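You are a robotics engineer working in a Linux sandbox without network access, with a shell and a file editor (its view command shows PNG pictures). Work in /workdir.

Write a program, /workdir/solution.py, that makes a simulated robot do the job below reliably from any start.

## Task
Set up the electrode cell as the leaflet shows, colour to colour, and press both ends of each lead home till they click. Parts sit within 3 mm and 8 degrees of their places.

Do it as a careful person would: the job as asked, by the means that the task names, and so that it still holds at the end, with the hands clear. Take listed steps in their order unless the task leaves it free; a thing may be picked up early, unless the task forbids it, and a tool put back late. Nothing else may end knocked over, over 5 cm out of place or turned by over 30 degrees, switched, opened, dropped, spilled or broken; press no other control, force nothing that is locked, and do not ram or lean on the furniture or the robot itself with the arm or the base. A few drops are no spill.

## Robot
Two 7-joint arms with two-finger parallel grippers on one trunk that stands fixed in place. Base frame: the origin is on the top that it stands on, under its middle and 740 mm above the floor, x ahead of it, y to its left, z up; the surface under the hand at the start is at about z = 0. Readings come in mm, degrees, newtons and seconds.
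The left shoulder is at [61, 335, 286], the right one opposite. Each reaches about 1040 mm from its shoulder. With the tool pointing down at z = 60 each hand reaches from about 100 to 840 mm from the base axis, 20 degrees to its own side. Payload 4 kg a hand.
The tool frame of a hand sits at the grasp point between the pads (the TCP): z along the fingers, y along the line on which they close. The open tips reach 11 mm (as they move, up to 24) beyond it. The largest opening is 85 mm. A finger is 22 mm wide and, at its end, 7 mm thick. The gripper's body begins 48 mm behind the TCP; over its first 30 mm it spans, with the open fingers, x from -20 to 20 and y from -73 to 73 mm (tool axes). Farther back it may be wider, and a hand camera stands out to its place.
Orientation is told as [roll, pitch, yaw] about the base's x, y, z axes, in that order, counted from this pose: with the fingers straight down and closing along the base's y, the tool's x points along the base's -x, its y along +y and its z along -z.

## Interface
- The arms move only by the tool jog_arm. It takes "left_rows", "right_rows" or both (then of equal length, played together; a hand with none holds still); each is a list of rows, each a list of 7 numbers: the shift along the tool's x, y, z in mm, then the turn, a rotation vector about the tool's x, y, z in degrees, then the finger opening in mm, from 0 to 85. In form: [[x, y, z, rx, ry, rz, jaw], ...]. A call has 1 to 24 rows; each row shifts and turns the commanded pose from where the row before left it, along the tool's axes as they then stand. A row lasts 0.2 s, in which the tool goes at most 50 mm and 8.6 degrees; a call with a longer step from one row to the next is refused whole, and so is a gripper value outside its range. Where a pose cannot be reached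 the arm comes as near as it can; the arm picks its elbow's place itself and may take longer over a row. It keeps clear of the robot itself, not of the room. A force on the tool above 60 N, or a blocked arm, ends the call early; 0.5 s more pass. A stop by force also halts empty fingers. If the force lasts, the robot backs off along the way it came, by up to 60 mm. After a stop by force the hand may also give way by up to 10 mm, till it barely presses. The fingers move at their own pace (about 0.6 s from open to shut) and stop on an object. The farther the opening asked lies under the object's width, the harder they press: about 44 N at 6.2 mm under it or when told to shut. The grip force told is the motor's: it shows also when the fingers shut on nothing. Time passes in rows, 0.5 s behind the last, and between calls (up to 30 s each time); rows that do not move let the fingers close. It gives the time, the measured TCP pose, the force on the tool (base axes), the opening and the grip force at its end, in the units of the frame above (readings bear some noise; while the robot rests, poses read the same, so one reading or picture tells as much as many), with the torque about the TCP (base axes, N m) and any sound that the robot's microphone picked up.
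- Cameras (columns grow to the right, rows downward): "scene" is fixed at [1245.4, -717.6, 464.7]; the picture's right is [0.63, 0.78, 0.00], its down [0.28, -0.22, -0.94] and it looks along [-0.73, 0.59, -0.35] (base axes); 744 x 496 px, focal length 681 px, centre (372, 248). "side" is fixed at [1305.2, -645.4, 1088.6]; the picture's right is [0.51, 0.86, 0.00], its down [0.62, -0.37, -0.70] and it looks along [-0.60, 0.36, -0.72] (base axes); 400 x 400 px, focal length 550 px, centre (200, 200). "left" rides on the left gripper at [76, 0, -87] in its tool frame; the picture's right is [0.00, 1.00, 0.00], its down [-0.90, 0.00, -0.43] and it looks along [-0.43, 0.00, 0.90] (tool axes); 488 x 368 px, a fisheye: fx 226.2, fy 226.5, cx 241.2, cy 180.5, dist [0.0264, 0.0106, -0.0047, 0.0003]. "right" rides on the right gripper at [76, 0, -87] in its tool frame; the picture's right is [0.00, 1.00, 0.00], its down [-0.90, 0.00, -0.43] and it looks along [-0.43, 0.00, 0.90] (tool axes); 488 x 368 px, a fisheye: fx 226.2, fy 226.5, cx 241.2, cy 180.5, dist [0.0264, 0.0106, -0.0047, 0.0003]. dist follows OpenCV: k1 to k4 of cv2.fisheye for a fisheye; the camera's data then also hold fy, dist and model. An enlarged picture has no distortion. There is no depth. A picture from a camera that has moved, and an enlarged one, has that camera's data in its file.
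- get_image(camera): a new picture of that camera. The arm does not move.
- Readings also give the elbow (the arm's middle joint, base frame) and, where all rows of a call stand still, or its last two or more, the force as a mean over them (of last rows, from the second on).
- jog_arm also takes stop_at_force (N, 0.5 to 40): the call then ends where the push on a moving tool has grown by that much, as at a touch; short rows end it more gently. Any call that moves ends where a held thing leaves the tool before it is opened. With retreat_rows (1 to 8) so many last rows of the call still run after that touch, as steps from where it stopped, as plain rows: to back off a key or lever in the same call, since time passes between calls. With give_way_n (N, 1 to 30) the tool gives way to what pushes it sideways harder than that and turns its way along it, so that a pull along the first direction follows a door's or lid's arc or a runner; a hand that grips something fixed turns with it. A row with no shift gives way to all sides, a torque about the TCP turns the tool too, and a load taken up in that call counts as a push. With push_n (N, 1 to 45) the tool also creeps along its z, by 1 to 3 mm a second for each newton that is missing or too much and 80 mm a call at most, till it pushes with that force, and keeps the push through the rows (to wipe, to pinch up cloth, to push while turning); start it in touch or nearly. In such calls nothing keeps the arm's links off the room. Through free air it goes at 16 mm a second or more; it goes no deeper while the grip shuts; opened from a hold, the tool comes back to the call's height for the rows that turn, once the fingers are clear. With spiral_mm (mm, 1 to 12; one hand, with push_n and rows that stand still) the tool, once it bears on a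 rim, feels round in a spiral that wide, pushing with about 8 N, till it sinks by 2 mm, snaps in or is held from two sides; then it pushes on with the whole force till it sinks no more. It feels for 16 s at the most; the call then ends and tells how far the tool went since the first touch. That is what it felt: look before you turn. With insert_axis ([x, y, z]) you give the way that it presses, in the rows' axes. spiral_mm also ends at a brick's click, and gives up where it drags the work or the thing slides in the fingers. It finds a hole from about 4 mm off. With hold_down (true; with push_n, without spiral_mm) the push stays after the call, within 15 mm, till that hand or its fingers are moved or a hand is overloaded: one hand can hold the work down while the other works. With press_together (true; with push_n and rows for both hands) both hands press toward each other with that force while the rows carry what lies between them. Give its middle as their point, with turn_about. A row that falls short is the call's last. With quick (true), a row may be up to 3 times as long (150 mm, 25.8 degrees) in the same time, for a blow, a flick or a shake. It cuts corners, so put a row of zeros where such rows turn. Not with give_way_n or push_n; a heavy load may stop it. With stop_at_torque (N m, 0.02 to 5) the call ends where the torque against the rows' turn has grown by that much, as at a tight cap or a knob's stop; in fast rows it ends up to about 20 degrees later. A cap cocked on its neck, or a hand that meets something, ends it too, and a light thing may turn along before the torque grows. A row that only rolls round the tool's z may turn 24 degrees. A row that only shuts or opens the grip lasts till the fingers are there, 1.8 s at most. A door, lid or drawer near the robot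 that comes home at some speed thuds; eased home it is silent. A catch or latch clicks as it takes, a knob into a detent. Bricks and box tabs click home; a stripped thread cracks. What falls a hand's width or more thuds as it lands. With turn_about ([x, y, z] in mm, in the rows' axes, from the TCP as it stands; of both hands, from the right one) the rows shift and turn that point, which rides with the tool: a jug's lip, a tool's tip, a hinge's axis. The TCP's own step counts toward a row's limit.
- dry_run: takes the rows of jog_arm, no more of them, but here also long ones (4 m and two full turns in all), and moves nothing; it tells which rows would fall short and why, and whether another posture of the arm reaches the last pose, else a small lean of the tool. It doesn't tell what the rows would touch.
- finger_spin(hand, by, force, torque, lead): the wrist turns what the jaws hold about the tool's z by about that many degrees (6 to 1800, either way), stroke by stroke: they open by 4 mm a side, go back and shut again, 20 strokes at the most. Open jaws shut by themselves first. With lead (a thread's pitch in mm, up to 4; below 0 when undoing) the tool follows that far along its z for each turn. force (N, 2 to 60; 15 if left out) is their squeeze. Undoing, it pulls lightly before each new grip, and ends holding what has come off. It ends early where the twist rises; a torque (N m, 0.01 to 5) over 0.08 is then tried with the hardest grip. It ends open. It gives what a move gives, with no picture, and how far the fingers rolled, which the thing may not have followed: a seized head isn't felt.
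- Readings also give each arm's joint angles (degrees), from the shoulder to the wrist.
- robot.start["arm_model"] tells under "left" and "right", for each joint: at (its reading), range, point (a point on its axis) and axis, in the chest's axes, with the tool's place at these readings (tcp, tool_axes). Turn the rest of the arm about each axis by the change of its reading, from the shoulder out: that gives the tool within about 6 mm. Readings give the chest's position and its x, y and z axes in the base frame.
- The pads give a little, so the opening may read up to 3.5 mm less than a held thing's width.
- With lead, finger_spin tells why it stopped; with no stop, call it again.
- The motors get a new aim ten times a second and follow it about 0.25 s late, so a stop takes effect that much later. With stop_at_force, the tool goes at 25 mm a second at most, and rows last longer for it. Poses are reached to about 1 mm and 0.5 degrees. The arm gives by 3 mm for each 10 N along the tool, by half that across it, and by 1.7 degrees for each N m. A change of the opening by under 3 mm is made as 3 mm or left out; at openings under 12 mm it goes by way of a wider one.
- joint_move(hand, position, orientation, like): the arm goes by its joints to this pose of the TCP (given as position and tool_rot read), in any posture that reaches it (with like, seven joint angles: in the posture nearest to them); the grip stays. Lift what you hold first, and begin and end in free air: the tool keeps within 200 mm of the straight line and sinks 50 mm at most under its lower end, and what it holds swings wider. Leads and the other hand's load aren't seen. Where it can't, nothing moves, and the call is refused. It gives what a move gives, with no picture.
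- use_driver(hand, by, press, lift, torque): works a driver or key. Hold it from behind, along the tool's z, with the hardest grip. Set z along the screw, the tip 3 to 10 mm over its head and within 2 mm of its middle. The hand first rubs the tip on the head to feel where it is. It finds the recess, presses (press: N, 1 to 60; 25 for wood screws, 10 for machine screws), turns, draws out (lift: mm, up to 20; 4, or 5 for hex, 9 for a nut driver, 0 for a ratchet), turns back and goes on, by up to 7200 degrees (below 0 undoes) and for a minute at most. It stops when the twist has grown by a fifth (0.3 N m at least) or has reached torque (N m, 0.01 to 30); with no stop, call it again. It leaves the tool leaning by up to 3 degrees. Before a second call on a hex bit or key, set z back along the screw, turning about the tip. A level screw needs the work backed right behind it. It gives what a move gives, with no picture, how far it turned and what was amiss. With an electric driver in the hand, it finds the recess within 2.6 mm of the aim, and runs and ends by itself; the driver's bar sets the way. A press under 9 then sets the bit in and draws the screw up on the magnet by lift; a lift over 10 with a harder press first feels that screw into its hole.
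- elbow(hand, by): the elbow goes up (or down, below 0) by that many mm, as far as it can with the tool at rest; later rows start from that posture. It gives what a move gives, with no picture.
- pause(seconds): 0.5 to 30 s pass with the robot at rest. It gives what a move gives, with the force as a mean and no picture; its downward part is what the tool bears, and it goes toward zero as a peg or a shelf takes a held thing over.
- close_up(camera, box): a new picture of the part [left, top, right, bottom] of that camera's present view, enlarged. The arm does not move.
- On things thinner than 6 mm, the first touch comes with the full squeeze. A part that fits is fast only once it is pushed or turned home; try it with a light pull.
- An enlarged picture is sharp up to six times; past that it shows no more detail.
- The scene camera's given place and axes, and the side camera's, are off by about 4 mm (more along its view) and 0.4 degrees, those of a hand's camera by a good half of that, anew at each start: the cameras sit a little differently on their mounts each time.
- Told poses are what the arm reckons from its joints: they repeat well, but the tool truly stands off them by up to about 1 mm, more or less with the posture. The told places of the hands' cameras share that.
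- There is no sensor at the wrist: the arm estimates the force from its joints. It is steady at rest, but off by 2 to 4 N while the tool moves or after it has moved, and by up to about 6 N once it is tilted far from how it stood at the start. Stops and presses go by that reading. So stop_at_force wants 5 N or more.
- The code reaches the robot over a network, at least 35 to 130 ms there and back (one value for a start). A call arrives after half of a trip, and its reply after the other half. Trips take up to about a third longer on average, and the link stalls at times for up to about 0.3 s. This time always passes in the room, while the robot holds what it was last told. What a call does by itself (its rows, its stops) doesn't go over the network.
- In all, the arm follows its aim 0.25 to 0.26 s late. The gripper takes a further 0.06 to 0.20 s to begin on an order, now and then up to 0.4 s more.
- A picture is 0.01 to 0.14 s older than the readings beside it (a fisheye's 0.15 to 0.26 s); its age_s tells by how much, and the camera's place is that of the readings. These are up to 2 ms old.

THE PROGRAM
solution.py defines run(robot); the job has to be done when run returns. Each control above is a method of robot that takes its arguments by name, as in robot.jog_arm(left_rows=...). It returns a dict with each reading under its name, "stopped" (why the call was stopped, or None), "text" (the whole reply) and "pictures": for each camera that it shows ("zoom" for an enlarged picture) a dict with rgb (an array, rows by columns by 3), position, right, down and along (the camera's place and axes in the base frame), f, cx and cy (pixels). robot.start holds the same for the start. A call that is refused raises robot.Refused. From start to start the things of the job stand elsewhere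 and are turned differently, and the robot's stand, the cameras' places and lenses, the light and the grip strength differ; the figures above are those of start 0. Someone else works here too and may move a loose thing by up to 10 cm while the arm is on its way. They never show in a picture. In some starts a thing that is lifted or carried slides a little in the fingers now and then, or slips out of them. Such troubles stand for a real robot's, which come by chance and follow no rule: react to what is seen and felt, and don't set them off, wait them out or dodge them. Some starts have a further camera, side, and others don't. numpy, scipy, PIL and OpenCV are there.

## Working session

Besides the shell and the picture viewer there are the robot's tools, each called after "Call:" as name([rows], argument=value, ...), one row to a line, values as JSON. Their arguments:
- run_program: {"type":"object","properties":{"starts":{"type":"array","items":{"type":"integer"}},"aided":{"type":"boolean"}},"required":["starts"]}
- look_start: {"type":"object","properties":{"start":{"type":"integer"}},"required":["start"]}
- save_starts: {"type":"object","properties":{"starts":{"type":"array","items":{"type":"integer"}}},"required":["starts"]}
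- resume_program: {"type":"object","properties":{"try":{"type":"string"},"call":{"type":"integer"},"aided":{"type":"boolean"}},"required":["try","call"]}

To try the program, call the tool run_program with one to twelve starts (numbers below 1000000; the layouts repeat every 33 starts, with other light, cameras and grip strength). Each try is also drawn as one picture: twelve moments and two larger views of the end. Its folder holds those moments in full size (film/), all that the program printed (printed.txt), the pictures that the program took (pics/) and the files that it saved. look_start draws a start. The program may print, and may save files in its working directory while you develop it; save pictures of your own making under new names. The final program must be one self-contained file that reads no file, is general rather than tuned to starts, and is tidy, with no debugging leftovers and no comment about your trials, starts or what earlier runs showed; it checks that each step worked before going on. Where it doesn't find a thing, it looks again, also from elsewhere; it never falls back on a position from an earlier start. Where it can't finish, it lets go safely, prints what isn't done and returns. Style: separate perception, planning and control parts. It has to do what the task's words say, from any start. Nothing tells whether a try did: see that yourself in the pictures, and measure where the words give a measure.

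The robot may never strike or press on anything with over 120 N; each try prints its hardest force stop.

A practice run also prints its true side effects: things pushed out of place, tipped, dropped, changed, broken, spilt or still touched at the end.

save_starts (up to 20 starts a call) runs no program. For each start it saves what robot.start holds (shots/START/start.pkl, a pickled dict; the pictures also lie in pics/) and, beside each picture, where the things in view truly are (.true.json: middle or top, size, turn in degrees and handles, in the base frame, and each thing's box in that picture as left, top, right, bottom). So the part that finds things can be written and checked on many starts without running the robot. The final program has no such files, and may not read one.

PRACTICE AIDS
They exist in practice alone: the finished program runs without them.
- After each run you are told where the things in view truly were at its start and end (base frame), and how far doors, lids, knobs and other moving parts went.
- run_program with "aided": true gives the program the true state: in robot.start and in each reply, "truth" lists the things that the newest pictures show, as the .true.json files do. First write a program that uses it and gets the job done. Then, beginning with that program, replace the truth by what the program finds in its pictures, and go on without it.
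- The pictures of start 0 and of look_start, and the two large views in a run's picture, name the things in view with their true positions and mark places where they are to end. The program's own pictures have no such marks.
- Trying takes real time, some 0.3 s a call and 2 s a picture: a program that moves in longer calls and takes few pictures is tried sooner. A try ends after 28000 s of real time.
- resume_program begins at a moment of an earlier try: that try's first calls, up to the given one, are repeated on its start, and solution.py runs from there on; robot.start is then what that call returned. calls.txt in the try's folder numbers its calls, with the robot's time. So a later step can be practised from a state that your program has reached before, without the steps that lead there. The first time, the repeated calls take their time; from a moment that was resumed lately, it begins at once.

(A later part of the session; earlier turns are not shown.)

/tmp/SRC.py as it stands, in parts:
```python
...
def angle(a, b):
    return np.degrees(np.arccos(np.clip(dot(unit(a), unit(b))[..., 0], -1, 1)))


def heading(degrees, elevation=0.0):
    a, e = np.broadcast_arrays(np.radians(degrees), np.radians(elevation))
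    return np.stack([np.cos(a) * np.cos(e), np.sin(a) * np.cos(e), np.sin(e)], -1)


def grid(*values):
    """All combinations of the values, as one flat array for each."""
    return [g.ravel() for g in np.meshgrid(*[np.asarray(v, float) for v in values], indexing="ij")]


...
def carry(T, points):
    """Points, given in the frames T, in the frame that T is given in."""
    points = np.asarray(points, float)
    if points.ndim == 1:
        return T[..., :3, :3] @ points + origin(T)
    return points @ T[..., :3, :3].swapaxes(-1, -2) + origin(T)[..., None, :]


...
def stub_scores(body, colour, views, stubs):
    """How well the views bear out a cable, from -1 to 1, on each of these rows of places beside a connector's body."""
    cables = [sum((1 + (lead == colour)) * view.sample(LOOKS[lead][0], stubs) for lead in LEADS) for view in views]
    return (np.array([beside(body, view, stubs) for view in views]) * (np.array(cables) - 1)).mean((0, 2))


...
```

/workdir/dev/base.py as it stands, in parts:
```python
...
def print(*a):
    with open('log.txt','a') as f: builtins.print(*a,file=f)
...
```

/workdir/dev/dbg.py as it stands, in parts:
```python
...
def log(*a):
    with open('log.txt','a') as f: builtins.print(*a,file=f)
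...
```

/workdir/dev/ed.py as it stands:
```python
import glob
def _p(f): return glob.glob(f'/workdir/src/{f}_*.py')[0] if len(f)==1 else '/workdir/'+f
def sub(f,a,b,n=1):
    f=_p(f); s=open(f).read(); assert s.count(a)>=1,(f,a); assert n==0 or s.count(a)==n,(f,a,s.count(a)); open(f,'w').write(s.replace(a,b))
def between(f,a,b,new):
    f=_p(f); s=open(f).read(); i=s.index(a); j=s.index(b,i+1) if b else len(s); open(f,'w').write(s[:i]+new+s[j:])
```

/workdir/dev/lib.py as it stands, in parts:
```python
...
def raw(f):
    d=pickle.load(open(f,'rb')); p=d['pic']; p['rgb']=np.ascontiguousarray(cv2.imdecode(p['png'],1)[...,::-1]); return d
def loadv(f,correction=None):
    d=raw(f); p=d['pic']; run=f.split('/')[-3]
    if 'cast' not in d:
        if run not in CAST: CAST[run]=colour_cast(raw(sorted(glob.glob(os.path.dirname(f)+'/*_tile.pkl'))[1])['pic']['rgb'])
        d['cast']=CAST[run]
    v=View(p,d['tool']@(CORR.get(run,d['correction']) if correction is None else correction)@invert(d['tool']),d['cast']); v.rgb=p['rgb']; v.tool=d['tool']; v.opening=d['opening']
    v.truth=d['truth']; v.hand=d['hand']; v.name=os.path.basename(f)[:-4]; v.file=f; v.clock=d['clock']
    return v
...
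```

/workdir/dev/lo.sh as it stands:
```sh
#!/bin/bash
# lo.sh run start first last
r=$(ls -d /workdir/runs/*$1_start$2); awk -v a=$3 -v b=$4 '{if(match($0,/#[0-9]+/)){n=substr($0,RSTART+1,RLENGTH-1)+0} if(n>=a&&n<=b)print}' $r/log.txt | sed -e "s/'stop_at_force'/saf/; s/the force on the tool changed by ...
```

```bash
cd /workdir; cat src/f_hand.py src/g_observer.py
```

```text
# ======================================================================================
# Control
# ======================================================================================

class Link:
    """The robot, with its newest reply and readings, and a count of the clicks that it heard."""

    def __init__(self, robot):
        self.robot, self.reply, self.readings, self.clicks = robot, robot.start, dict(robot.start), 0

    def call(self, control, **arguments):
        try:
            self.reply = getattr(self.robot, control)(**arguments)
        except self.robot.Refused as refusal:
            raise Trouble(f"{control} was refused: {refusal}") from None
        self.readings.update(self.reply)
        self.clicks += bool(re.search(r"heard:.*(snap|click)", self.reply["text"]))
        return self.reply

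    def colour_cast(self, camera):
        return colour_cast(self.call("get_image", camera=camera)["pictures"][camera]["rgb"])

    def close_up(self, camera, place, radius):
        """An enlarged picture of a ball round a place, which is given in the camera's frame."""
        lens = self.robot.start["pictures"][camera]
        half, size = lens["f"] * np.arctan(radius / norm(place)), np.array(lens["rgb"].shape[1::-1])
        spot = np.clip(project(place, *optics(lens)), min(half, 60), size - min(half, 60))
        corners = np.r_[np.maximum(spot - half, 0), np.minimum(spot + half, size)]
        return self.call("close_up", camera=camera, box=[int(round(c)) for c in corners])["pictures"]["zoom"]


class SceneCamera:
    """The fixed camera, which sees from the side what a hand's camera sees from above."""

    def __init__(self, link):
        self.link, self.told = link, camera_pose(link.robot.start["pictures"]["scene"])
        self.correction, self.cast = np.eye(4), link.colour_cast("scene")

    def picture(self, target, radius):
        picture = self.link.close_up("scene", carry(invert(self.correction @ self.told), target), radius)
        return View(picture, self.correction, self.cast)


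class Hand:
    """One arm with its gripper and camera."""

    def __init__(self, link, name):
        start = link.robot.start
        self.link, self.name = link, name
        self.arm = Arm(start["arm_model"][name], pose(start["chest position"], np.array(start["chest axes"]).T))
        self.correction = np.eye(4)     # from the camera's told place to its true one
        self.cast = np.ones(3)
        self.aim = self.pose            # the commanded pose
        self.jaw = min(self.opening, 85.0)
        self.load = None                # spheres round what is held

    def reading(self, what):
        return self.link.readings[f"{self.name}_{what}"]

    @property
    def pose(self):
        R = Rotation.from_euler("xyz", self.reading("tool_rot"), degrees=True).as_matrix()
        return pose(self.reading("position"), R @ DOWN)

    @property
    def joints(self):
        return np.radians(self.reading("joint angles"))

    @property
    def opening(self):
        return self.reading("opening")

    @property
    def force(self):
        return np.array(self.reading("force"))

    def spheres(self):
        return hand_spheres(self.opening, self.load)

    def solids(self, closely=False):
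        """This arm as an obstacle for the other."""
        tool, points, _ = self.arm.forward(self.joints)
        limbs = [post(a - 50 * unit(b - a), b + 50 * unit(b - a), 60) for a, b in (points[[1, 3]], points[[3, 5]])]
        fingers = [box([-22, 22], [-76, 76], [-110, -20]), *finger_solids(self.opening)] if closely else [
            box([-22, 22], [-76, 76], [-110, 25])]
        return limbs + placed(tool, [post(-360 * Z, -100 * Z, 60), box([-62, 106], [-28, 28], [-140, -75]), *fingers])

    def jog(self, rows, **options):
        rows = [[float(v) for v in row] + [float(self.jaw)] for row in rows]
        return self.link.call("jog_arm", **{f"{self.name}_rows": rows}, **options)

    def follow(self, path, **options):
        """Go through these poses; tells whether the arm got to the last one."""
        for first in range(0, len(path), 24):
            poses = np.array([self.aim, *path[first:first + 24]])
            steps = invert(poses[:-1]) @ poses[1:]
            reply = self.jog(np.c_[origin(steps), rotvec(steps[:, :3, :3])], **options)
            if reply["stopped"] or "out of reach" in reply["text"]:
                self.aim = self.pose
                if "on the row's line" in reply["text"]:
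                    line = np.concatenate([straight(a, b, 0.2) for a, b in zip(poses, poses[1:])])
                    nearest, way = line[norm(origin(line - self.pose)).argmin()], unit(origin(poses[-1] - poses[0]))
                    self.aim = shifted(nearest, way * (origin(self.pose - nearest) @ way))
                return False
            self.aim = poses[-1]
        return True

    def go(self, goal, step=45.0, **options):
        return self.follow(straight(self.aim, goal, step), **options)

    def feel(self, goal, step=2.5, force=6.0):
        """Go slowly till the tool touches something; tells whether it got there untouched."""
        return self.go(goal, step, stop_at_force=force)

    def line_up(self, goal, way, distances):
        """Come along a line to these distances before a goal. The arm lags behind its aim, steadily
        while it keeps its way: gives the aim that takes the tool to the goal."""
        aim = goal
        for distance in distances:
            if not self.feel(shifted(aim, -distance * way), 5):
                raise Trouble("something is in the hand's way")
            aim = self.aim @ invert(self.pose) @ goal
        return aim

    def seek(self, way):
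        """Feel round, pressing lightly, for the hole whose rim the load bears on."""
        self.jog(np.zeros((2, 6)), push_n=8, spiral_mm=4, insert_axis=(way @ self.pose[:3, :3]).tolist())
        self.aim = self.pose

    def press(self, goal, way, idle, limit, step=2.0):
        """Push on step by step till it clicks, or the force has grown from the idle one by the limit,
        or the tool is at the goal. Tells whether the limit was reached."""
        clicks = self.link.clicks
        for _ in range(40):
            push = (idle - self.force) @ way
            if self.link.clicks > clicks or push > limit or origin(self.pose - goal) @ way > 0:
                break
            sideways = self.force - idle + way * push
            self.go(shifted(self.aim, step * way + unit(sideways) * np.clip(norm(sideways) / 8 - 0.4, 0, 0.8)))
        return push > limit

    def hold_down(self, force):
        self.jog(np.zeros((2, 6)), push_n=force, hold_down=True)
        self.aim = self.pose

    def ease(self, way):
        """Take back the part of the aim that only presses along this way."""
        self.go(shifted(self.aim, way * min(origin(self.pose - self.aim) @ way, 0)))

    def rest(self, seconds=0.5):
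        self.link.call("pause", seconds=seconds)

    def grip(self, jaw):
        self.jaw = float(np.clip(jaw, 0, 85))
        self.jog([np.zeros(6)])

    def joint_move(self, goal, posture):
        angles = Rotation.from_matrix(goal[:3, :3] @ DOWN).as_euler("xyz", degrees=True)
        reply = self.link.call("joint_move", hand=self.name, position=origin(goal).tolist(),
                               orientation=angles.tolist(), like=np.degrees(posture).tolist())
        arrived = not reply["stopped"] and max(gap(self.pose, goal)) < 6
        self.aim = goal if arrived else self.pose
        return arrived

    def travel(self, world, stations, posture, cruise=0.0):
        """Go clear of everything to the first of the stations; tells whether there was a way."""
        if max(gap(self.aim, self.pose)) > 2.5:
            self.aim = self.pose
        for _ in range(3):
            start = self.aim
            for legs in plan_route(self.arm, world, self.spheres(), start, self.joints, stations, posture, cruise):
                try:
                    if all(self.follow(T) if like is None else self.joint_move(T, like) for T, like in legs):
                        return True
                except Trouble:
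                    pass
                if self.link.reply["stopped"]:
                    raise Trouble("the arm was stopped on its way")
                if gap(start, self.aim)[0] > 0:
                    break
            else:
                if not self.get_free(world):
                    break
        return False

    def get_free(self, world):
        """Leave a tight place, or a strained posture; tells whether the hand went anywhere."""
        if world.room(self.aim, self.spheres()) < 12:
            return self.feel(shifted(self.aim, 60 * Z), 5, 10)
        escape = plan_escape(self.arm, world, self.spheres(), self.joints)
        with suppress(Trouble):
            return escape is not None and self.joint_move(*escape)
        return False

    def view(self, picture):
        return View(picture, self.pose @ self.correction @ invert(self.pose), self.cast)

    def picture(self, target, radius):
        """An enlarged picture of a ball round the target."""
        self.rest()
        return self.view(self.link.close_up(self.name, carry(invert(self.pose @ CAMERA), target), radius))


FINE = (3.0, 2.2, 1.6, 1.2, 1.0)        # how far from an outline its edge is sought, in each round of a close fit
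IN_PADS = (1.5, 0.5, 0.7, 0.4, 2, 1)    # how far a part may be from where it was gripped


class Sighting:
    """Pictures of a held end of a lead and its seat, each moved so that it shows the seat where that is believed to be."""

    def __init__(self, scene, name, part, fingers):
        sort, host = sort_of(name), SEATS[name][0]
        self.host_model = [RINGS[colour_of(name)]] if sort == "plug" else KINDS[host].model
        self.host_pose, self.target = scene.poses[host], carry(scene.seat(name), (HANDLING[sort].mouth + 14) * Z)
        self.marks = carry(part, KINDS[name].model[0][0]), carry(self.host_pose, self.host_model[0][0])
        self.screen, self.body = fingers + scene.solids(scene.seated - {host}), placed(part, KINDS[name].solids)
        self.views = []

    def add(self, view):
        """Use a view if it shows both; tells how far it was moved."""
        view.screen = self.screen + self.body
        found, share = fit(self.host_model, [view], self.host_pose, (3, 3, 3, 0.01, 0.01, 0.01), (7.0, 5.0, 4.0, *FINE), count=80)
        view.screen = self.screen
        if share < 0.4 or view.shows(self.marks[0]).mean() < 0.3:
            return np.zeros(3)
        view.move(origin(self.host_pose - found))
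        self.views.append(view)
        return origin(self.host_pose - found)

    def likeness(self, ways):
        """How nearly the least like of the views runs along each of these ways."""
        return np.min([abs(ways @ unit(view.eye - self.target)) for view in self.views] or [np.zeros(len(ways))], 0)

    def is_crossed(self):
        return bool(self.views) and self.likeness(unit([view.eye - self.target for view in self.views])).min() < 0.8

    def dislike(self, ways):
        """How little a further view from each of these ways would add."""
        eyes = self.target + 270 * ways[:, None]
        return 6 * self.likeness(ways) ** 2 + 8 * sum(Obstacles(self.screen).hides(m + 0 * eyes, eyes).mean(1) for m in self.marks)


class Observer:
    """Takes a hand's camera where it is needed, and keeps the scene up to date."""

    TILES = ((520, 140), (180, 140), (860, 140), (700, -110))       # ahead, and toward the open side

    def __init__(self, hand, scene):
        self.hand, self.scene, self.scene_camera = hand, scene, SceneCamera(hand.link)
        self.calibrated, self.end_views = False, []

    def stand_over(self, target, distance, steepness, **wishes):
        hand, world = self.hand, self.scene.obstacles()
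        for scale in (1.0, 1.35, 1.8):
            for tool, posture in plan_view(hand.arm, world, hand.joints, target, distance * scale, steepness, **wishes):
                if hand.travel(world, [tool], posture, self.scene.cruise()):
                    return
        raise Trouble("there is no place to look from")

    def look(self, target, radius, distance=200.0, steepness=(75, 90, 60, 45), **wishes):
        self.stand_over(target, distance, steepness, **wishes)
        return self.hand.picture(target, radius)

    def survey(self, steepness=(90, 75, 60)):
        """Pictures of the whole table."""
        views = []
        for x, y in self.TILES:
            target = np.array([x, y * self.scene.open_side, 0.0])
            with suppress(Trouble):
                self.stand_over(target, 520, steepness, spare=340)
                if not self.scene.poses and not views:
                    self.hand.cast = self.hand.link.colour_cast(self.hand.name)
                views.append(self.hand.picture(target, 290))
        return views

    def calibrate(self):
        """Learn the camera's true place by rolling the hand over the ring."""
        hand, world, series = self.hand, self.scene.obstacles(), []
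        ring = self.scene.poses["potentiostat"] @ pose(RING + 11 * Z)
        hand.grip(30)
        for height in (250, 95):
            tools = pose(origin(ring) + height * Z, DOWN @ turn(Z, np.arange(0, 360, 15)))
            postures, cost = hand.arm.best_postures(tools[:, None], world)
            cost += 3 * abs(postures[:, 6])
            for i in cheapest(cost)[:3]:
                if hand.travel(world, [tools[i]], postures[i]):
                    series.append([sighting for roll in (-110, 0, 110) for sighting in self.spot_ring(ring, tools[i] @ spin(Z, roll))])
                    break
        if max(map(len, series), default=0) < 2:
            raise Trouble("the ring doesn't show from above")
        hand.correction, self.calibrated = calibrate(series, ring[2, 3]), True

    def spot_ring(self, ring, tool):
        """The hand's pose and the place at which its camera sees the top of the ring from there, if it does."""
        model = [(corners - RING - 11 * Z, look) for corners, look in KINDS["potentiostat"].model[:2]]
        self.hand.go(tool)
        views, spread, steps = [self.hand.picture(origin(ring), 55)], (5, 5, 5, 0.3, 0.3, 0.01), np.arange(-14, 15, 7)
        T, share = fit(model, views, best_fit(model, views, ring @ pose(block(steps, steps, [0])), spread, 7)[0], spread, FINE)
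        return [(self.hand.pose, origin(T))] if share > 0.45 else []

    def align_scene_camera(self):
        """Move the scene camera so that it sees the potentiostat where the hand's camera does."""
        camera, T = self.scene_camera, self.scene.poses["potentiostat"]
        view = camera.picture(carry(T, [70, -30, 60]), 110)
        guesses = T @ pose(block([-8, 0, 8], [0], [-8, 0, 8]))
        found, share = best_fit(FRONT, [view], guesses, (6, 6, 6, 0.01, 0.01, 0.01), 10)
        if share > 0.25:
            camera.correction = pose(origin(T - found)) @ camera.correction

    def sketch(self, names, views, area=TABLE):
        """Note roughly where these things are."""
        for name in names:
            self.scene.poses.pop(name, None)
        for name in names:
            for T in self.candidates(name, views, area)[:1]:
                self.scene.note(name, T)

    def candidates(self, name, views, area=TABLE):
        """Where the views may show a thing, best first, but not where another is known to be."""
        rivals = [middle(other, T) for other, T in self.scene.poses.items()
                  if other != name and name != "holder"
                  and (other in self.scene.seated or "electrode" in other or other in ("potentiostat", "lid"))]
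        found = [T for T, share in self.scene.search(name, views, area)
                 if share > 0.6 * KINDS[name].enough and all(norm(middle(name, T) - rival) > 14 for rival in rivals)]
        plugs = [self.scene.poses[other] for other in PLUGS if other in self.scene.poses and name in CONNECTORS]
        return sorted(found, key=lambda T: any(gap(T, other)[0] < 18 for other in plugs))     # a plug passes for a connector

    def inspect(self, name, T, sides=1):
        """Look closely where a thing may be, from so many sides if it doesn't show. If it is there,
        measure its pose from two sides and note it."""
        kind, seen = self.scene.kinds[name], []
        distance, spare = max(200.0, 2.6 * kind.size), min(kind.size + 5, 60)
        for _ in range(sides + 1):
            target = middle(name, T)
            views = [self.look(target, kind.size + 25, distance, avoid=seen, spare=spare)]
            found, share = max([fit(kind.model, views, T, self.freedom(name, T), (5.0, 4.0, *FINE)),
                                *self.scene.search(name, views, around(target, kind.size + 30), 3)], key=lambda one: one[1])
            if share > 0.8 * kind.enough:
                T = found
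                if norm(middle(name, T) - target) < 20:
                    break
            else:
                seen.append(views[0].eye - target)
                if len(seen) == sides:
                    return False
        views.append(self.look(middle(name, T), kind.size + 20, distance, (65, 80, 50), avoid=[views[0].eye - target], spare=spare))
        T = fit(kind.model, views, T, self.freedom(name, T), (5.0, 4.0, *FINE))[0]
        play = ((1, 1, 0.3, 0.2, 0.2, 0.5), FINE[1:]) if self.calibrated else ((6, 6, 3, 0.5, 0.5, 1), (12, 10, 8, 6, 5, 4, *FINE))
        share = np.mean([fit(kind.model, [view], T, *play)[1] for view in views])
        if share > kind.enough:
            self.scene.note(name, T)
        return share > kind.enough

    def look_round(self, place, count):
        """Wide views of a place from so many sides, as far as the hand gets there."""
        views, bulky = [], self.scene.solids(["potentiostat", "holder", "leaflet", "glass", "lid"])
        for steepness in ((75, 90, 60, 45), (60, 75, 45), (60, 75, 45))[-count:]:
            with suppress(Trouble):
                views.append(self.look(place, 110, 250, steepness, avoid=[view.eye - place for view in views], spare=30))
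                views[-1].screen = bulky + placed(self.hand.pose, [FINGERS])
        return views

    def inspect_end(self, name, place):
        """Look round a place and note the cables there; and the end of a lead, if it is there."""
        scene = self.scene
        for _ in range(2):
            self.end_views = self.look_round(place, 3)
            if len(self.end_views) < 2:
                return False
            scene.cables = {colour: coloured_places(colour, self.end_views) for colour in LEADS}
            if name not in scene.find_ends(colour_of(name), self.end_views):
                return False
            place, aimed_at = origin(scene.poses[name]), place
            if norm(place - aimed_at) < 45:
                break
        return True

    def inspect_cord(self, name):
        """Follow the cable from the end that was inspected last."""
        farther_on = self.scene.cord(name, self.end_views).places[20]
        return self.scene.cord(name, self.end_views + self.look_round(farther_on, 2))

    @staticmethod
    def freedom(name, T):
        """How far a rough pose may be off: what stands keeps its height and stays upright."""
        return (3, 3, 3, 8, 8, 8) if abs(T[2, 2]) < 0.99 else (3, 3, 0.7, 0.2, 0.2, 4)

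    def clues(self, name):
        """Where a thing may be, and from how many sides to look there: where it was last seen, then
        round there, then all over the table."""
        scene = self.scene
        if name in scene.poses:
            last = scene.poses[name]
            yield last, 1
            scene.lose(name, origin(last))
        if name in scene.hints:
            place = scene.hints.pop(name)
            nearby = self.look(place, 190, 380, (90, 75, 60), spare=150)
            yield from zip(self.candidates(name, [nearby], around(place, 220)), (2, 1, 1))
            if sort_of(name) in TAILS:
                yield pose(place), 1
        for steepness in ((90, 75, 60), (60, 75, 45)):
            yield from zip(self.candidates(name, self.survey(steepness)), (3, 2, 1, 1))

    def locate(self, name):
        tried = []
        for T, sides in self.clues(name):
            with suppress(Trouble):
                if sort_of(name) not in TAILS:
                    if self.inspect(name, T, sides):
                        return
                elif sum(norm(origin(T) - place) < 30 for place in tried) < (1 if sides < 3 else 2):
                    tried.append(origin(T))
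                    if self.inspect_end(name, origin(T)):
                        return
        raise Trouble(f"the {name} isn't found")

    def locate_glass(self):
        """The glass looks quite different if it has fallen over; its ends then differ only by the thickness of its floor."""
        scene, kinds, hints = self.scene, [KINDS["glass"], FALLEN_GLASS], dict(self.scene.hints)
        for kind in kinds if is_upright(scene.poses.get("glass", pose())) else kinds[::-1]:
            scene.kinds["glass"], scene.hints = kind, dict(hints)
            with suppress(Trouble):
                self.locate("glass")
                break
        else:
            raise Trouble("the glass isn't found")
        T = scene.poses["glass"]
        if kind is FALLEN_GLASS:
            views = [self.look(carry(T, end * Z) + 30 * Z, 40, 170, (90, 75, 60), dislike=lambda ways: 30 * abs(ways @ axis(T, 2)))
                     for end in (0, 60)]
            fits = [fit(kind.model, views, guess, (3, 3, 1, 2, 2, 2), (4.0, *FINE)) for guess in (T, T @ pose(60 * Z, turn(X, 180)))]
            scene.note("glass", max(fits, key=lambda found: found[1])[0])

    def refine(self, name, target=None, radius=None):
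        """Correct a thing's pose by a picture from where the hand is; tells whether it shows there."""
        kind, T = self.scene.kinds[name], self.scene.poses[name]
        view = self.hand.picture(middle(name, T) if target is None else target, radius or kind.size + 10)
        spread = (1.5, 1.5, 0.3, 0.3, 0.3, 2)
        T, share = fit(kind.model, [view], T, spread, FINE)
        if share > 0.6 * kind.enough:
            self.scene.note(name, T)
        return share > 0.6 * kind.enough

    def find_sockets(self):
        """Correct the potentiostat's pose by a look at its front."""
        T, seen = self.scene.poses["potentiostat"], []
        target = carry(T, [SOCKETS["red"], -60, 48])
        for _ in range(3):
            view = self.look(target, 95, 250, (45, 60), avoid=seen, spare=60,
                             dislike=lambda ways: (angle(ways, Z - 1.5 * axis(T, 1)) / 25) ** 2)
            guesses = T @ pose(block([0], [-5, 5, 15], [0]))
            found, share = best_fit(FRONT, [view], guesses, (5, 5, 0.3, 0.05, 0.05, 3), 8)
            if share > 0.35:
                return self.scene.note("potentiostat", found)
            seen.append(view.eye - target)
        self.locate("potentiostat")

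    def look_into_glass(self):
        """Note where the glass in the ring is, and the magnet in it; tells which of them are there."""
        scene, seat = self.scene, self.scene.seat("glass")
        view = self.look(origin(seat), 48, 200, (90, 80), spare=80)
        glass, share = fit(GLASS_FLOOR, [view], seat, (1, 1, 1, 0.1, 0.1, 0.01), FINE)
        if share < 0.3 or gap(glass, seat)[0] > 4:
            return []
        scene.note("glass", pose(origin(glass) * [1, 1, 0] + seat[2, 3] * Z, seat[:3, :3]))
        places = scene.seat("magnet") @ pose(block([-10, 0, 10], [-10, 0, 10], [0]))
        flat, on_rim = (rest.attitude for rest in KINDS["magnet"].rests)
        on_rim = (places[:, None] @ spin(Z, np.arange(0, 180, 45)) @ on_rim).reshape(-1, 4, 4)
        magnet, share = max((best_fit(MAGNET_IN_GLASS, [view], guesses, (5, 5, 0.1, 0.01, 0.01, 20), 7)
                             for guesses in (places @ flat, on_rim)), key=lambda found: found[1])
        if share < 0.42:
            return ["glass"]
        scene.note("magnet", magnet)
        return ["glass", "magnet"]

    def side_views(self, target):
        """A picture of a place on the cell from the side, moved so that it shows the lid where that is; none if it doesn't show."""
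        view, lid = self.scene_camera.picture(target - 30 * Z, 65), self.scene.poses["lid"]
        found, share = fit(KINDS["lid"].model, [view], lid, (3, 3, 3, 0.01, 0.01, 0.01), (5.0, 4.0, *FINE))
        view.move(origin(lid - found))
        return [view] if share > 0.25 else []

    def check(self, name):
        """Look, from several sides if need be, whether a part is in its seat, and note its pose if so."""
        if name in ("glass", "magnet"):
            return name in self.look_into_glass()
        kind, seat, sort, seen = KINDS[name], self.scene.seat(name), sort_of(name), []
        if sort == "connector" and name in self.scene.poses and is_upright(self.scene.poses[name]):
            seat = pose(origin(seat), frame(axis(seat, 2), axis(self.scene.poses[name], 0)))
        target, model = middle(name, seat), kind.model[:2] if sort == "plug" else kind.model
        spread, leeway = ((3, 3, 2, 3, 3, 0.01), 8) if sort == "connector" else ((1.5, 1.5, 1.5, 2, 2, 2), 3.5)
        guesses = seat @ pose(block([0], [0], {"plug": [0, 4, 8], "connector": [0, 6, 12, 18]}.get(sort, [0])))     # an end may stand proud
        for _ in range(3):
            view = self.look(target, kind.size + 15, 200, (60, 75, 45), avoid=seen, spare=min(kind.size, 40))
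            views = [view, *self.side_views(target)] if sort == "connector" else [view]
            T, share = max((fit(model, views, guess, spread, (5.0, 4.0, *FINE), seat[:3, :3]) for guess in guesses),
                           key=lambda found: found[1])
            if share > 0.75 * kind.enough and gap(T, guesses)[0].min() < leeway and gap(T, seat)[1] < 8:
                self.scene.note(name, T)
                return True
            seen.append(view.eye - target)
        return False

    def in_hand(self, name, held):
        """How a part lies in the tool frame, as it is seen between the fingers."""
        kind, tool = KINDS[name], self.hand.pose
        view = self.hand.picture(middle(name, tool @ held), kind.size + 15)
        if sort_of(name) == "electrode":
            self.refine("lid", origin(self.scene.seat(name)) - 14 * Z, 45)
        return invert(tool) @ fit(kind.model, [view], tool @ held, IN_PADS, FINE, tool[:3, :3])[0]

    def sight(self, name, held, helper):
        """How the end of a lead lies in the tool frame, going by where pictures from several sides show it against
        its seat. The cable may have swung it in the fingers."""
        hand, model, tool, seen = self.hand, KINDS[name].model, self.hand.pose, []
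        part = tool @ held
        sighting = Sighting(self.scene, name, part, placed(tool, finger_solids(hand.opening)))
        own_view, views = hand.picture(sighting.target, 45), sighting.views
        moved = sighting.add(own_view)
        sighting.add(self.scene_camera.picture(sighting.target, 45))
        while name in CONNECTORS and not sighting.is_crossed() and len(seen) < 3:
            view = helper.look(sighting.target, avoid=seen, dislike=sighting.dislike)
            if view is None:
                break
            seen.append(view.eye - sighting.target)
            sighting.add(view)
        if not sighting.is_crossed() and own_view not in views:
            views.append(own_view)
        if not sighting.is_crossed():
            return invert(tool) @ fit(model, views, shifted(part, moved), IN_PADS, FINE, tool[:3, :3])[0]
        near, share = fit(model, views, part, (2.5, 2, 2.5, 1, 6, 1), (4.0, *FINE), tool[:3, :3])
        x, z, swing = grid([-4, 4], [-4, 4], [-36, -18, 0, 18, 36])
        pads = tool @ pose((tip_reach(hand.opening) - 5) * Z)
        guesses = pads @ pose(np.c_[x, 0 * x, z], turn(Y, swing)) @ invert(pads) @ part
        swung, swung_share = best_fit(model, views, guesses, (3, 2, 3, 1, 10, 1), 4, tool[:3, :3])
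        return invert(tool) @ (swung if swung_share > 1.4 * share + 0.08 else near)
```

View /tmp/v.png

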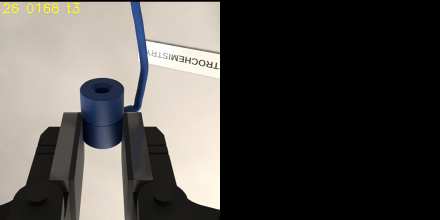

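```bash
cd /workdir; mkdir -p /tmp/src_058; cp src/*.py /tmp/src_058/; cp /tmp/src_055/{c_things,h_worker,i_job}.py src/; python3 - <<'EOF'
exec(open('/workdir/dev/ed.py').read())
between('e','def plan_tether','def plan_layout','')
EOF
diff /tmp/src_055/e_plan.py src/e_plan.py; sed -n 95,158p src/c_things.py; cat dev/l.py; W=200 dev/hi.sh 059 20 'red'
```

```text
368a369,370
>     if name in scene.threaded:                            # the other hand has to get under it
>         cost += lean / 5 + 10 * np.maximum(0.5 - axis(tools[:, 2], 2) @ unit(X - 0.5 * scene.open_side * Y), 0)
        [(np.r_[rod(1 * Z, 10 * Z, 9.5), rod(0 * Z, 11 * Z, 8.4)], "light")], [post(0 * Z, 11 * Z, 9.5)],
        [Rest(pose(), 8, "light", 10, spread=(4, 4, 1, 0.3, 0.3, 0.01)),
         Rest(pose([-5.5, 0, 9.5], turn(Y, 90)), 12, "light", 9, turns=7, spread=(4, 4, 1, 0.3, 0.3, 20))], 15, 0.6),
    "lid": Kind(
        [(rod(8 * Z, 22 * Z, 30), "light"), *((block([4.7 * s, 9.4 * s], [28, 52.7], [14, 22]), "light") for s in (-1, 1)),
         *((disc([x, y, 22], 9), colour) for colour, (x, y) in HOLES.items())],
        [post(0 * Z, 22 * Z, 30), box([-10, 10], [25, 53], [13, 22])],
        [Rest(pose(), 20, "light", 30, turns=12, reach=8)], 55),
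    **{f"{colour} electrode": electrode(colour) for colour in HOLES},
    **{f"{colour} connector": connector(colour) for colour in LEADS},
    **{f"{colour} plug": plug(colour) for colour in LEADS},
}
FALLEN_GLASS = KINDS["glass"]._replace(
    model=[(rod(0 * Z, 60 * Z, 28), "pale"), (disc(4 * Z, 25), "dim"), (disc(60 * Z, 25), "dim")], enough=0.28, patience=4,
    rests=[Rest(pose([-30, 0, 28], turn(Y, 90)), 28, "pale", 30, turns=12, reach=8, spread=(4, 4, 1, 2, 2, 15))])
RINGS = {colour: (disc([x, -60.5, 48], 11.2, Y), colour) for colour, x in SOCKETS.items()}
FRONT = [*RINGS.values(), KINDS["potentiostat"].model[-1]]
GLASS_FLOOR = [(disc(4 * Z, 25), "dim")]
MAGNET_IN_GLASS = [(KINDS["magnet"].model[0][0], "pale")]


def beside(body, view, places):
    """Which of these places a view shows clear of a connector's body."""
    free = np.ones(view.size[::-1], np.uint8)
    cv2.fillConvexPoly(free, cv2.convexHull(np.int32(view.project(carry(body, rod(-11 * Z, 11 * Z, 8))))), 0)
    x, y = np.moveaxis(np.clip(view.project(places), 0, view.size - 1).astype(int), -1, 0)
    return free[y, x]


def stub_scores(body, colour, views, stubs):
    """How well the views bear out a cable, from -1 to 1, on each of these rows of places beside a connector's body."""
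    cables = [sum((1 + (lead == colour)) * view.sample(LOOKS[lead][0], stubs) for lead in LEADS) for view in views]
    return (np.array([beside(body, view, stubs) for view in views]) * (np.array(cables) - 1)).mean((0, 2))


def threaded_end(body, colour, views):
    """A kinked cable may run out through its connector's bore. If so: by how much to flip the body for that to be its lower end."""
    flip, roll, slant = grid([0, 180], np.arange(0, 360, 45), [90, 78, 66, 54])
    stubs = carry(body @ spin(X, flip), -8 * Z - np.arange(4.0, 14)[:, None] * heading(roll, slant)[:, None])
    shown = np.array([beside(body, view, stubs) for view in views]) * (stubs[..., 2] > 0)
    bare = 1 - np.array([view.sample(LOOKS[colour][0], stubs) for view in views])
    score = (shown * (1 - 3 * bare)).sum((0, 2)) / (shown.sum((0, 2)) + 4)
    return [flip[score.argmax()]] if score.max() > 0.55 else []


def find_tail(body, colour, views, flips):
    """Turn a connector's body so that its tail is where the views show one. Also tells how much
    better that is than a tail at the other end."""
    flip, roll = grid(flips, np.arange(0, 360, 6))
    poses = body @ spin(X, flip) @ spin(Z, roll)
    along, around = grid(np.arange(-9.0, 2), np.arange(0, 360, 45))
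    score = stub_scores(body, colour, views, carry(poses, TAILS["connector"] + along[:, None] * X + 1.2 * heading(around)[:, [2, 0, 1]]))
    best = score.argmax()
    return poses[best], score[best] - 1.3 * score[flip != flip[best]].max(initial=0)


def is_wedged(body, colour, views):
    """Whether a cable leaves its connector on two opposite sides: it is then folded back under the body."""
    roll, station, slant = grid(np.arange(0, 360, 10), np.arange(-9.0, 10, 2), [-30, 0, 30])
    roots = 7.5 * heading(roll) + station[:, None] * Z
    score = stub_scores(body, colour, views, carry(body, roots[:, None] + np.arange(1.5, 11)[:, None] * heading(roll, slant)[:, None]))
    return score[angle(heading(roll), heading(roll[score.argmax()])) > 120].max() > 0.3


exec(open('/workdir/dev/lib.py').read().split("if __name__")[0])
np.set_printoptions(precision=2,suppress=True,linewidth=200)
RUNS=[f'019_start{i}' for i in(0,2,3,7,9,11,12,14)]+[f'018_start{i}' for i in(1,10,17)]
 sketch red plug [908.9 -98.5   5.7]z[1.0, 0.08, 0.01]y-3.5 true#18 [894, -98, 6] y-90 t90
 sketch red connector [ 794.7 -143.6    7.9]z[-0.79, -0.61, 0.04]y-127.8 true#18 [790, -140, 8] y132 t90
      ends ['red connector', 'red plug']  [154, 127, 210]
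#86 inspect_end red connector = True [ 791.5 -142.2    8.1]z[0.75, 0.66, -0.08]y131.9 d[-3.2  1.4  0.2] true#86 [790, -140, 8] y132 t90 cpu3
```

```bash
cd /workdir; cat dev/lib.py | head -30; cat > dev/t47.py <<'EOF'
exec(open('/workdir/dev/l.py').read())
import re
def wscore(body, colour, views):
    roll, station, slant = grid(np.arange(0, 360, 10), np.arange(-9.0, 10, 2), [-30, 0, 30])
    roots = 7.5 * heading(roll) + station[:, None] * Z
    score = stub_scores(body, colour, views, carry(body, roots[:, None] + np.arange(1.5, 11)[:, None] * heading(roll, slant)[:, None]))
    return score.max(),score[angle(heading(roll), heading(roll[score.argmax()])) > 120].max()
WED={5:['green'],16:['green','red'],18:['blue'],20:['red'],23:['green'],26:['blue'],27:['green'],28:['blue']}
out=[]
for d in sorted(glob.glob('/workdir/runs/05[5789]_*')):
    L=int(d.split('start')[1])%33
    F=sorted(glob.glob(d+'/v/v0*.pkl'))
    for c in ('blue','green','red'):
        I=[i for i,f in enumerate(F) if f'inspect_end-{c}-connector' in f][:3]
        if len(I)<3 or I[2]+1>=len(F): continue
        first_touch=min([int(m) for m in re.findall(r'#(\d+) (?:take|tether|hoist) \w+ (?:plug|conn)',open(d+'/log.txt').read())]+[9999])
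        if int(os.path.basename(F[I[0]])[1:5])>first_touch: continue
        views=[loadv(F[i]) for i in I]; T=raw(F[I[2]+1])['poses'].get(c+' connector')
        if T is None: continue
        out.append((c in WED.get(L,[]),*np.round(wscore(T,c,views),2),os.path.basename(d),c))
for o in sorted(out,key=lambda o:o[2])[-40:]: print(int(o[0]),o[1],o[2],o[3][:3]+o[3][9:],o[4],end=' | ')
print(len(out))
EOF
python3 dev/t47.py
```

```text
import pickle,glob,sys,time,os
def src(*names):
    return ''.join(open(f).read() for f in sorted(glob.glob('/workdir/src/*.py')) if not names or os.path.basename(f)[0] in names)
open('/tmp/SRC.py','w').write(src()); exec(compile(src(),'/tmp/SRC.py','exec'))
from PIL import Image
CAST={}; CORR={}
def raw(f):
    d=pickle.load(open(f,'rb')); p=d['pic']; p['rgb']=np.ascontiguousarray(cv2.imdecode(p['png'],1)[...,::-1]); return d
def loadv(f,correction=None):
    d=raw(f); p=d['pic']; run=f.split('/')[-3]
    if 'cast' not in d:
        if run not in CAST: CAST[run]=colour_cast(raw(sorted(glob.glob(os.path.dirname(f)+'/*_tile.pkl'))[1])['pic']['rgb'])
        d['cast']=CAST[run]
    v=View(p,d['tool']@(CORR.get(run,d['correction']) if correction is None else correction)@invert(d['tool']),d['cast']); v.rgb=p['rgb']; v.tool=d['tool']; v.opening=d['opening']
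    v.truth=d['truth']; v.hand=d['hand']; v.name=os.path.basename(f)[:-4]; v.file=f; v.clock=d['clock']
    return v
def views(run,tag='',correction=None): return [loadv(f,correction) for f in sorted(glob.glob(f'/workdir/runs/{run}/v/v*_{tag}*.pkl'))]
def tile(ims,cols,scale=1,out='/tmp/v.png',names=None):
    ims=[(np.clip(i,0,1)*255).astype(np.uint8) if i.dtype!=np.uint8 else i for i in ims]
    ims=[np.dstack([i]*3) if i.ndim==2 else i for i in ims]
    ims=[cv2.resize(i,None,fx=scale,fy=scale,interpolation=cv2.INTER_AREA if scale<1 else cv2.INTER_CUBIC) if scale!=1 else i.copy() for i in ims]
    H=max(i.shape[0] for i in ims);W=max(i.shape[1] for i in ims); rows=(len(ims)+cols-1)//cols
    s=np.zeros((H*rows,W*cols,3),np.uint8)
    for k,i in enumerate(ims):
        if names: cv2.putText(i,str(names[k]),(2,12),0,.42,(255,255,0))
        s[k//cols*H:k//cols*H+i.shape[0],k%cols*W:k%cols*W+i.shape[1]]=i
    Image.fromarray(s).save(out)
def dots(im,v,P,col=(0,255,255),r=1):
    for u in v.project(np.asarray(P,float).reshape(-1,3)):
        if np.all(np.abs(u)<5000): cv2.circle(im,tuple((u*16).astype(int).tolist()),r*12,col,-1,cv2.LINE_AA,4)
0 1.0 -0.11 0595 blue | 0 1.0 -0.1 05589 blue | 0 1.0 -0.07 0585 blue | 0 0.97 -0.06 05726 green | 0 0.97 -0.03 05720 green | 0 0.23 0.0 05572 red | 0 0.97 0.0 05576 green | 0 0.93 0.0 05592 green | 0 0.74 0.26 05718 red | 1 0.93 0.33 05586 red | 1 0.97 0.33 05820 red | 1 0.97 0.36 05720 red | 1 0.93 0.61 05726 blue | 1 0.93 0.63 05826 blue | 1 0.94 0.63 05926 blue | 1 0.92 0.64 05916 green | 1 0.93 0.66 05592 blue | 1 0.82 0.66 05723 green | 1 0.8 0.67 05582 green | 1 0.91 0.7 05716 green | 1 0.92 0.72 05816 green | 1 1.0 0.74 0595 green | 1 0.9 0.74 05989 green | 1 0.97 0.75 05889 green | 1 0.87 0.76 05589 green | 1 0.95 0.76 0575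 green | 1 0.91 0.76 0585 green | 1 0.99 0.77 05994 blue | 1 0.99 0.78 055104 green | 1 0.96 0.79 05894 blue | 1 0.99 0.81 05594 blue | 1 0.96 0.81 05794 blue | 1 0.92 0.83 05727 green | 1 0.96 0.83 05918 blue | 1 0.92 0.87 05927 green | 1 0.93 0.88 05718 blue | 1 0.96 0.88 05818 blue | 1 0.94 0.9 05827 green | 1 1.0 0.95 05582 red | 1 1.0 0.96 05716 red | 81
```

```bash
cd /workdir; for d in runs/04[2-8]* runs/055*; do grep -h -B12 '^>.*press_home' $d/log.txt 2>/dev/null | grep -E '^>.*(press \[|press_home)' | sed "s/^>/$(basename $d|sed s/_start/_/)/" | cut -c1-260; done | tail -40
```

```text
048_55     press [ 0.3 -0.3 -0. ] 4.5:9 4.5:12 4.3:16 4.2:19 4.4:22 4.3:24 4.1:28 4.1:29 4.2:34
048_55 #488 press_home green connector = True 
048_55     press [ 0.4  0.1 -0. ] 15.2:-0 13.2:-1 11.2:-2 8.8:-1 7.0:-1 5.1:-1 2.9:0 1.5:-1 -0.3:1
048_55 #852 press_home blue connector = False 
048_55     press [ 0.5 -0.1 -0. ] 2.9:11 2.8:14 2.7:16 2.5:19 2.3:22 2.1:24/4 2.0:28/5 1.8:30/5 1.7:33/6
048_55 #885 press_home blue connector = True 
048_71     press [ 0.6  0.1 -0. ] 15.2:-1 13.8:-1 11.7:-1 9.5:-1 7.5:-1 5.0:-1 4.1:-1 1.8:-0 -0.7:-0
048_71 #841 press_home red connector = False 
048_71     press [ 0.4 -1.1 -0. ] 14.7:-0 12.8:-1 11.4:-0 9.2:0 7.4:2 5.1:2 2.9:2 0.9:2 -0.5:2
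048_71 #864 press_home red connector = False 
048_71     press [-0.3 -0.1  0. ] 15.4:-0 13.2:-0 12.2:-0 9.5:0 7.3:1 5.2:1 3.8:1 1.5:1 -0.2:1
048_71 #977 press_home red connector = False 
048_71     press [ 0.2 -0.5 -0. ] 4.2:4 4.0:7 3.9:11 3.9:14 3.8:18 3.7:22 3.6:26 3.6:29/4 3.6:33/5
048_71 #1006 press_home red connector = True 
048_84     press [-0.4  0.1 -0. ] 14.0:-2 11.9:-0 9.8:-1 7.0:-1 6.1:-0 3.3:-0 1.6:-1 0.2:-0 -0.0:2
048_84 #723 press_home red connector = False 
048_84     press [0.1 0.6 0. ] 1.0:1 0.5:5 0.4:7 0.5:11 0.4:14 0.3:17 0.2:21 0.1:24 -0.2:27
048_84 #754 press_home red connector = False 
048_84     press [-0.4 -0.3 -0. ] 6.4:-1 4.4:-1 2.1:-2 1.1:-2 0.5:2 0.3:5 0.2:9 0.1:10 -0.0:14
048_84 #781 press_home red connector = False 
048_84     press [-0.  -0.3 -0. ] 10.7:-1 8.6:-1 7.2:-0 4.6:-0 2.3:0 0.9:-1 0.5:3 0.1:5 -0.0:8
048_84 #806 press_home red connector = False 
048_84     press [0.3 0.  0. ] 12.6:0 10.6:0 8.5:1 6.3:1 4.2:-0 3.0:-1 0.6:-0 0.1:3 -0.2:5
048_84 #830 press_home red connector = False 
048_84     press [ 0.7 -0.2  0. ] 7.6:1 5.3:0 2.8:0 0.7:0 0.4:2 0.3:5 0.1:9 0.0:13 -0.1:16
048_84 #857 press_home red connector = False 
048_84     press [-0.2 -0.1 -0. ] 12.8:1 10.6:1 9.4:1 7.2:1 4.8:0 3.3:1 0.5:1 0.2:3 -0.2:6
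048_84 #881 press_home red connector = False 
055_73     press [-0.6 -0.   0. ] 6.3:4 6.1:7 5.8:10 5.6:14 5.5:18 5.2:21 5.1:25 4.9:29 4.8:33
055_73 #581 press_home red connector = True 
055_76     press [ 0.5 -0.5 -0. ] 5.0:10 4.8:13 4.7:15 4.6:17 4.5:21 4.6:24 4.1:26 4.1:29 4.2:32
055_76 #1300 press_home blue connector = True 
055_77     press [ 0.7 -0.1 -0. ] 8.4:2 6.8:2 6.4:3 5.3:6 5.1:8 4.8:9 4.8:11 4.7:14 3.7:15!
055_77 #690 press_home red connector = True 
055_89     press [0.1 0.  1.1] 11.6:14 11.4:15 11.4:18 11.2:20 11.0:22 10.7:24 10.5:27/4 10.3:29/5 10.4:32/5
055_89 #852 press_home green plug = True 
055_89     press [-0.5 -0.   0.2] 11.9:18 11.7:21 11.5:22 11.6:25/4 10.5:26 10.1:28/5 9.7:30/4 9.4:32/5 9.2:33/5
055_89 #1033 press_home green plug = True 
055_89     press [0.2 0.  0.3] 14.5:16 14.4:19 14.3:21 14.3:23 14.2:26 14.3:27 14.3:29/4 14.2:32/5 14.1:34/5
055_89 #1078 press_home red plug = True 
```

```bash
cd /workdir; cat runs/04[2-8]*/log.txt runs/055*/log.txt | grep -E '^>.*insert .*(plug|connector)' | sed -E 's/.*insert [a-z]+ //; s/ true#.*//; s/cpu[0-9]+//; s/(blue|red|green) //' | sort | uniq -c; grep -E '^>.*insert .*(plug|connector) = False' runs/04[2-8]*/log.txt runs/055*/log.txt | cut -c1-100; W=200 dev/lo.sh 055 104 384 392
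```

```text
     10 connector = False 
     77 connector = True 
     10 connector TROUBLE something is in the hand's way
      1 connector TROUBLE the arm was stopped on its way
      8 connector TROUBLE the connector doesn't go in
      3 connector TROUBLE the connector has moved in the fingers
      1 connector TROUBLE the connector has slipped out
      5 connector TROUBLE the hand finds no way
      1 plug = False 
     57 plug = True 
      4 plug TROUBLE the arm was stopped on its way
runs/042_start10/log.txt:> #844 insert green connector = False 
runs/042_start10/log.txt:> #1034 insert green connector = False cpu6
runs/042_start10/log.txt:> #1229 insert red connector = False 
runs/048_start49/log.txt:> #1112 insert red connector = False 
runs/048_start60/log.txt:> #684 insert blue connector = False 
runs/048_start60/log.txt:> #802 insert green connector = False 
runs/048_start60/log.txt:> #872 insert red connector = False 
runs/048_start60/log.txt:> #1022 insert red connector = False 
runs/048_start60/log.txt:> #1191 insert blue connector = False 
runs/055_start77/log.txt:> #661 insert red connector = False 
runs/055_start89/log.txt:> #815 insert green plug = False 
  #384 t601.5 r1 [406.6, -254.0, 27.4] [0, -29, -179] F [-0.5, 0.5, 1.3] o 14.4  
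  #385 t603.4 r7 [406.8, -254.7, 62.4] [0, -29, -179] F [1.1, -0.5, -1.5] o 14.4 {saf: 12} 
> #385 take blue connector  
  #386 t608.5 r21 [745.0, -51.5, 280.2] [0, 61, 130] F [2.7, 0.4, -2.4] o 14.4  
  #387 t614.0 r24 [641.1, -146.7, 580.1] [0, 60, 130] F [0.9, -0.3, -4.2] o 14.4  
  #388 t620.1 r24 [352.2, -297.9, 580.2] [0, 60, 110] F [0.2, -0.9, -3.6] o 14.4  
  #389 t621.5 r4 [303.7, -324.2, 579.9] [0, 60, 107] F [1.0, -1.1, -3.6] o 14.4  
  #390 t625.7 r18 [303.7, -325.4, 340.2] [0, 61, 107] F [1.0, 0.6, -1.6] o 14.4  
> #390 lay_out blue connector  
>     no route right [ 304.6 -327.3  340. ] [468.3 -86.2 173.2]
> #390 insert blue connector TROUBLE the hand finds no way true#390 [312, -343, 342] y33 t1
>     no route right [ 304.6 -327.3  340. ] [468.3 -86.2 173.2]
> #390 insert blue connector TROUBLE the hand finds no way true#390 [312, -343, 342] y33 t1
>     no route right [ 304.6 -327.3  340. ] [468.3 -86.2 173.2]
> #390 insert blue connector TROUBLE the hand finds no way true#390 [312, -343, 342] y33 t1
  #391 t627.7 l1 [299.1, 269.9, 499.6] [0, 0, 60] F [2.4, -0.7, -2.0] o 85.2  
> #391 park   
>#391 attempt blue connector TROUBLE the hand finds no way true#391 [312, -343, 342] y33 t1
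  #392 t632.5 r21 [406.2, -253.5, 62.0] [0, -29, -179] F [0.4, 0.1, -1.4] o 14.4  
```

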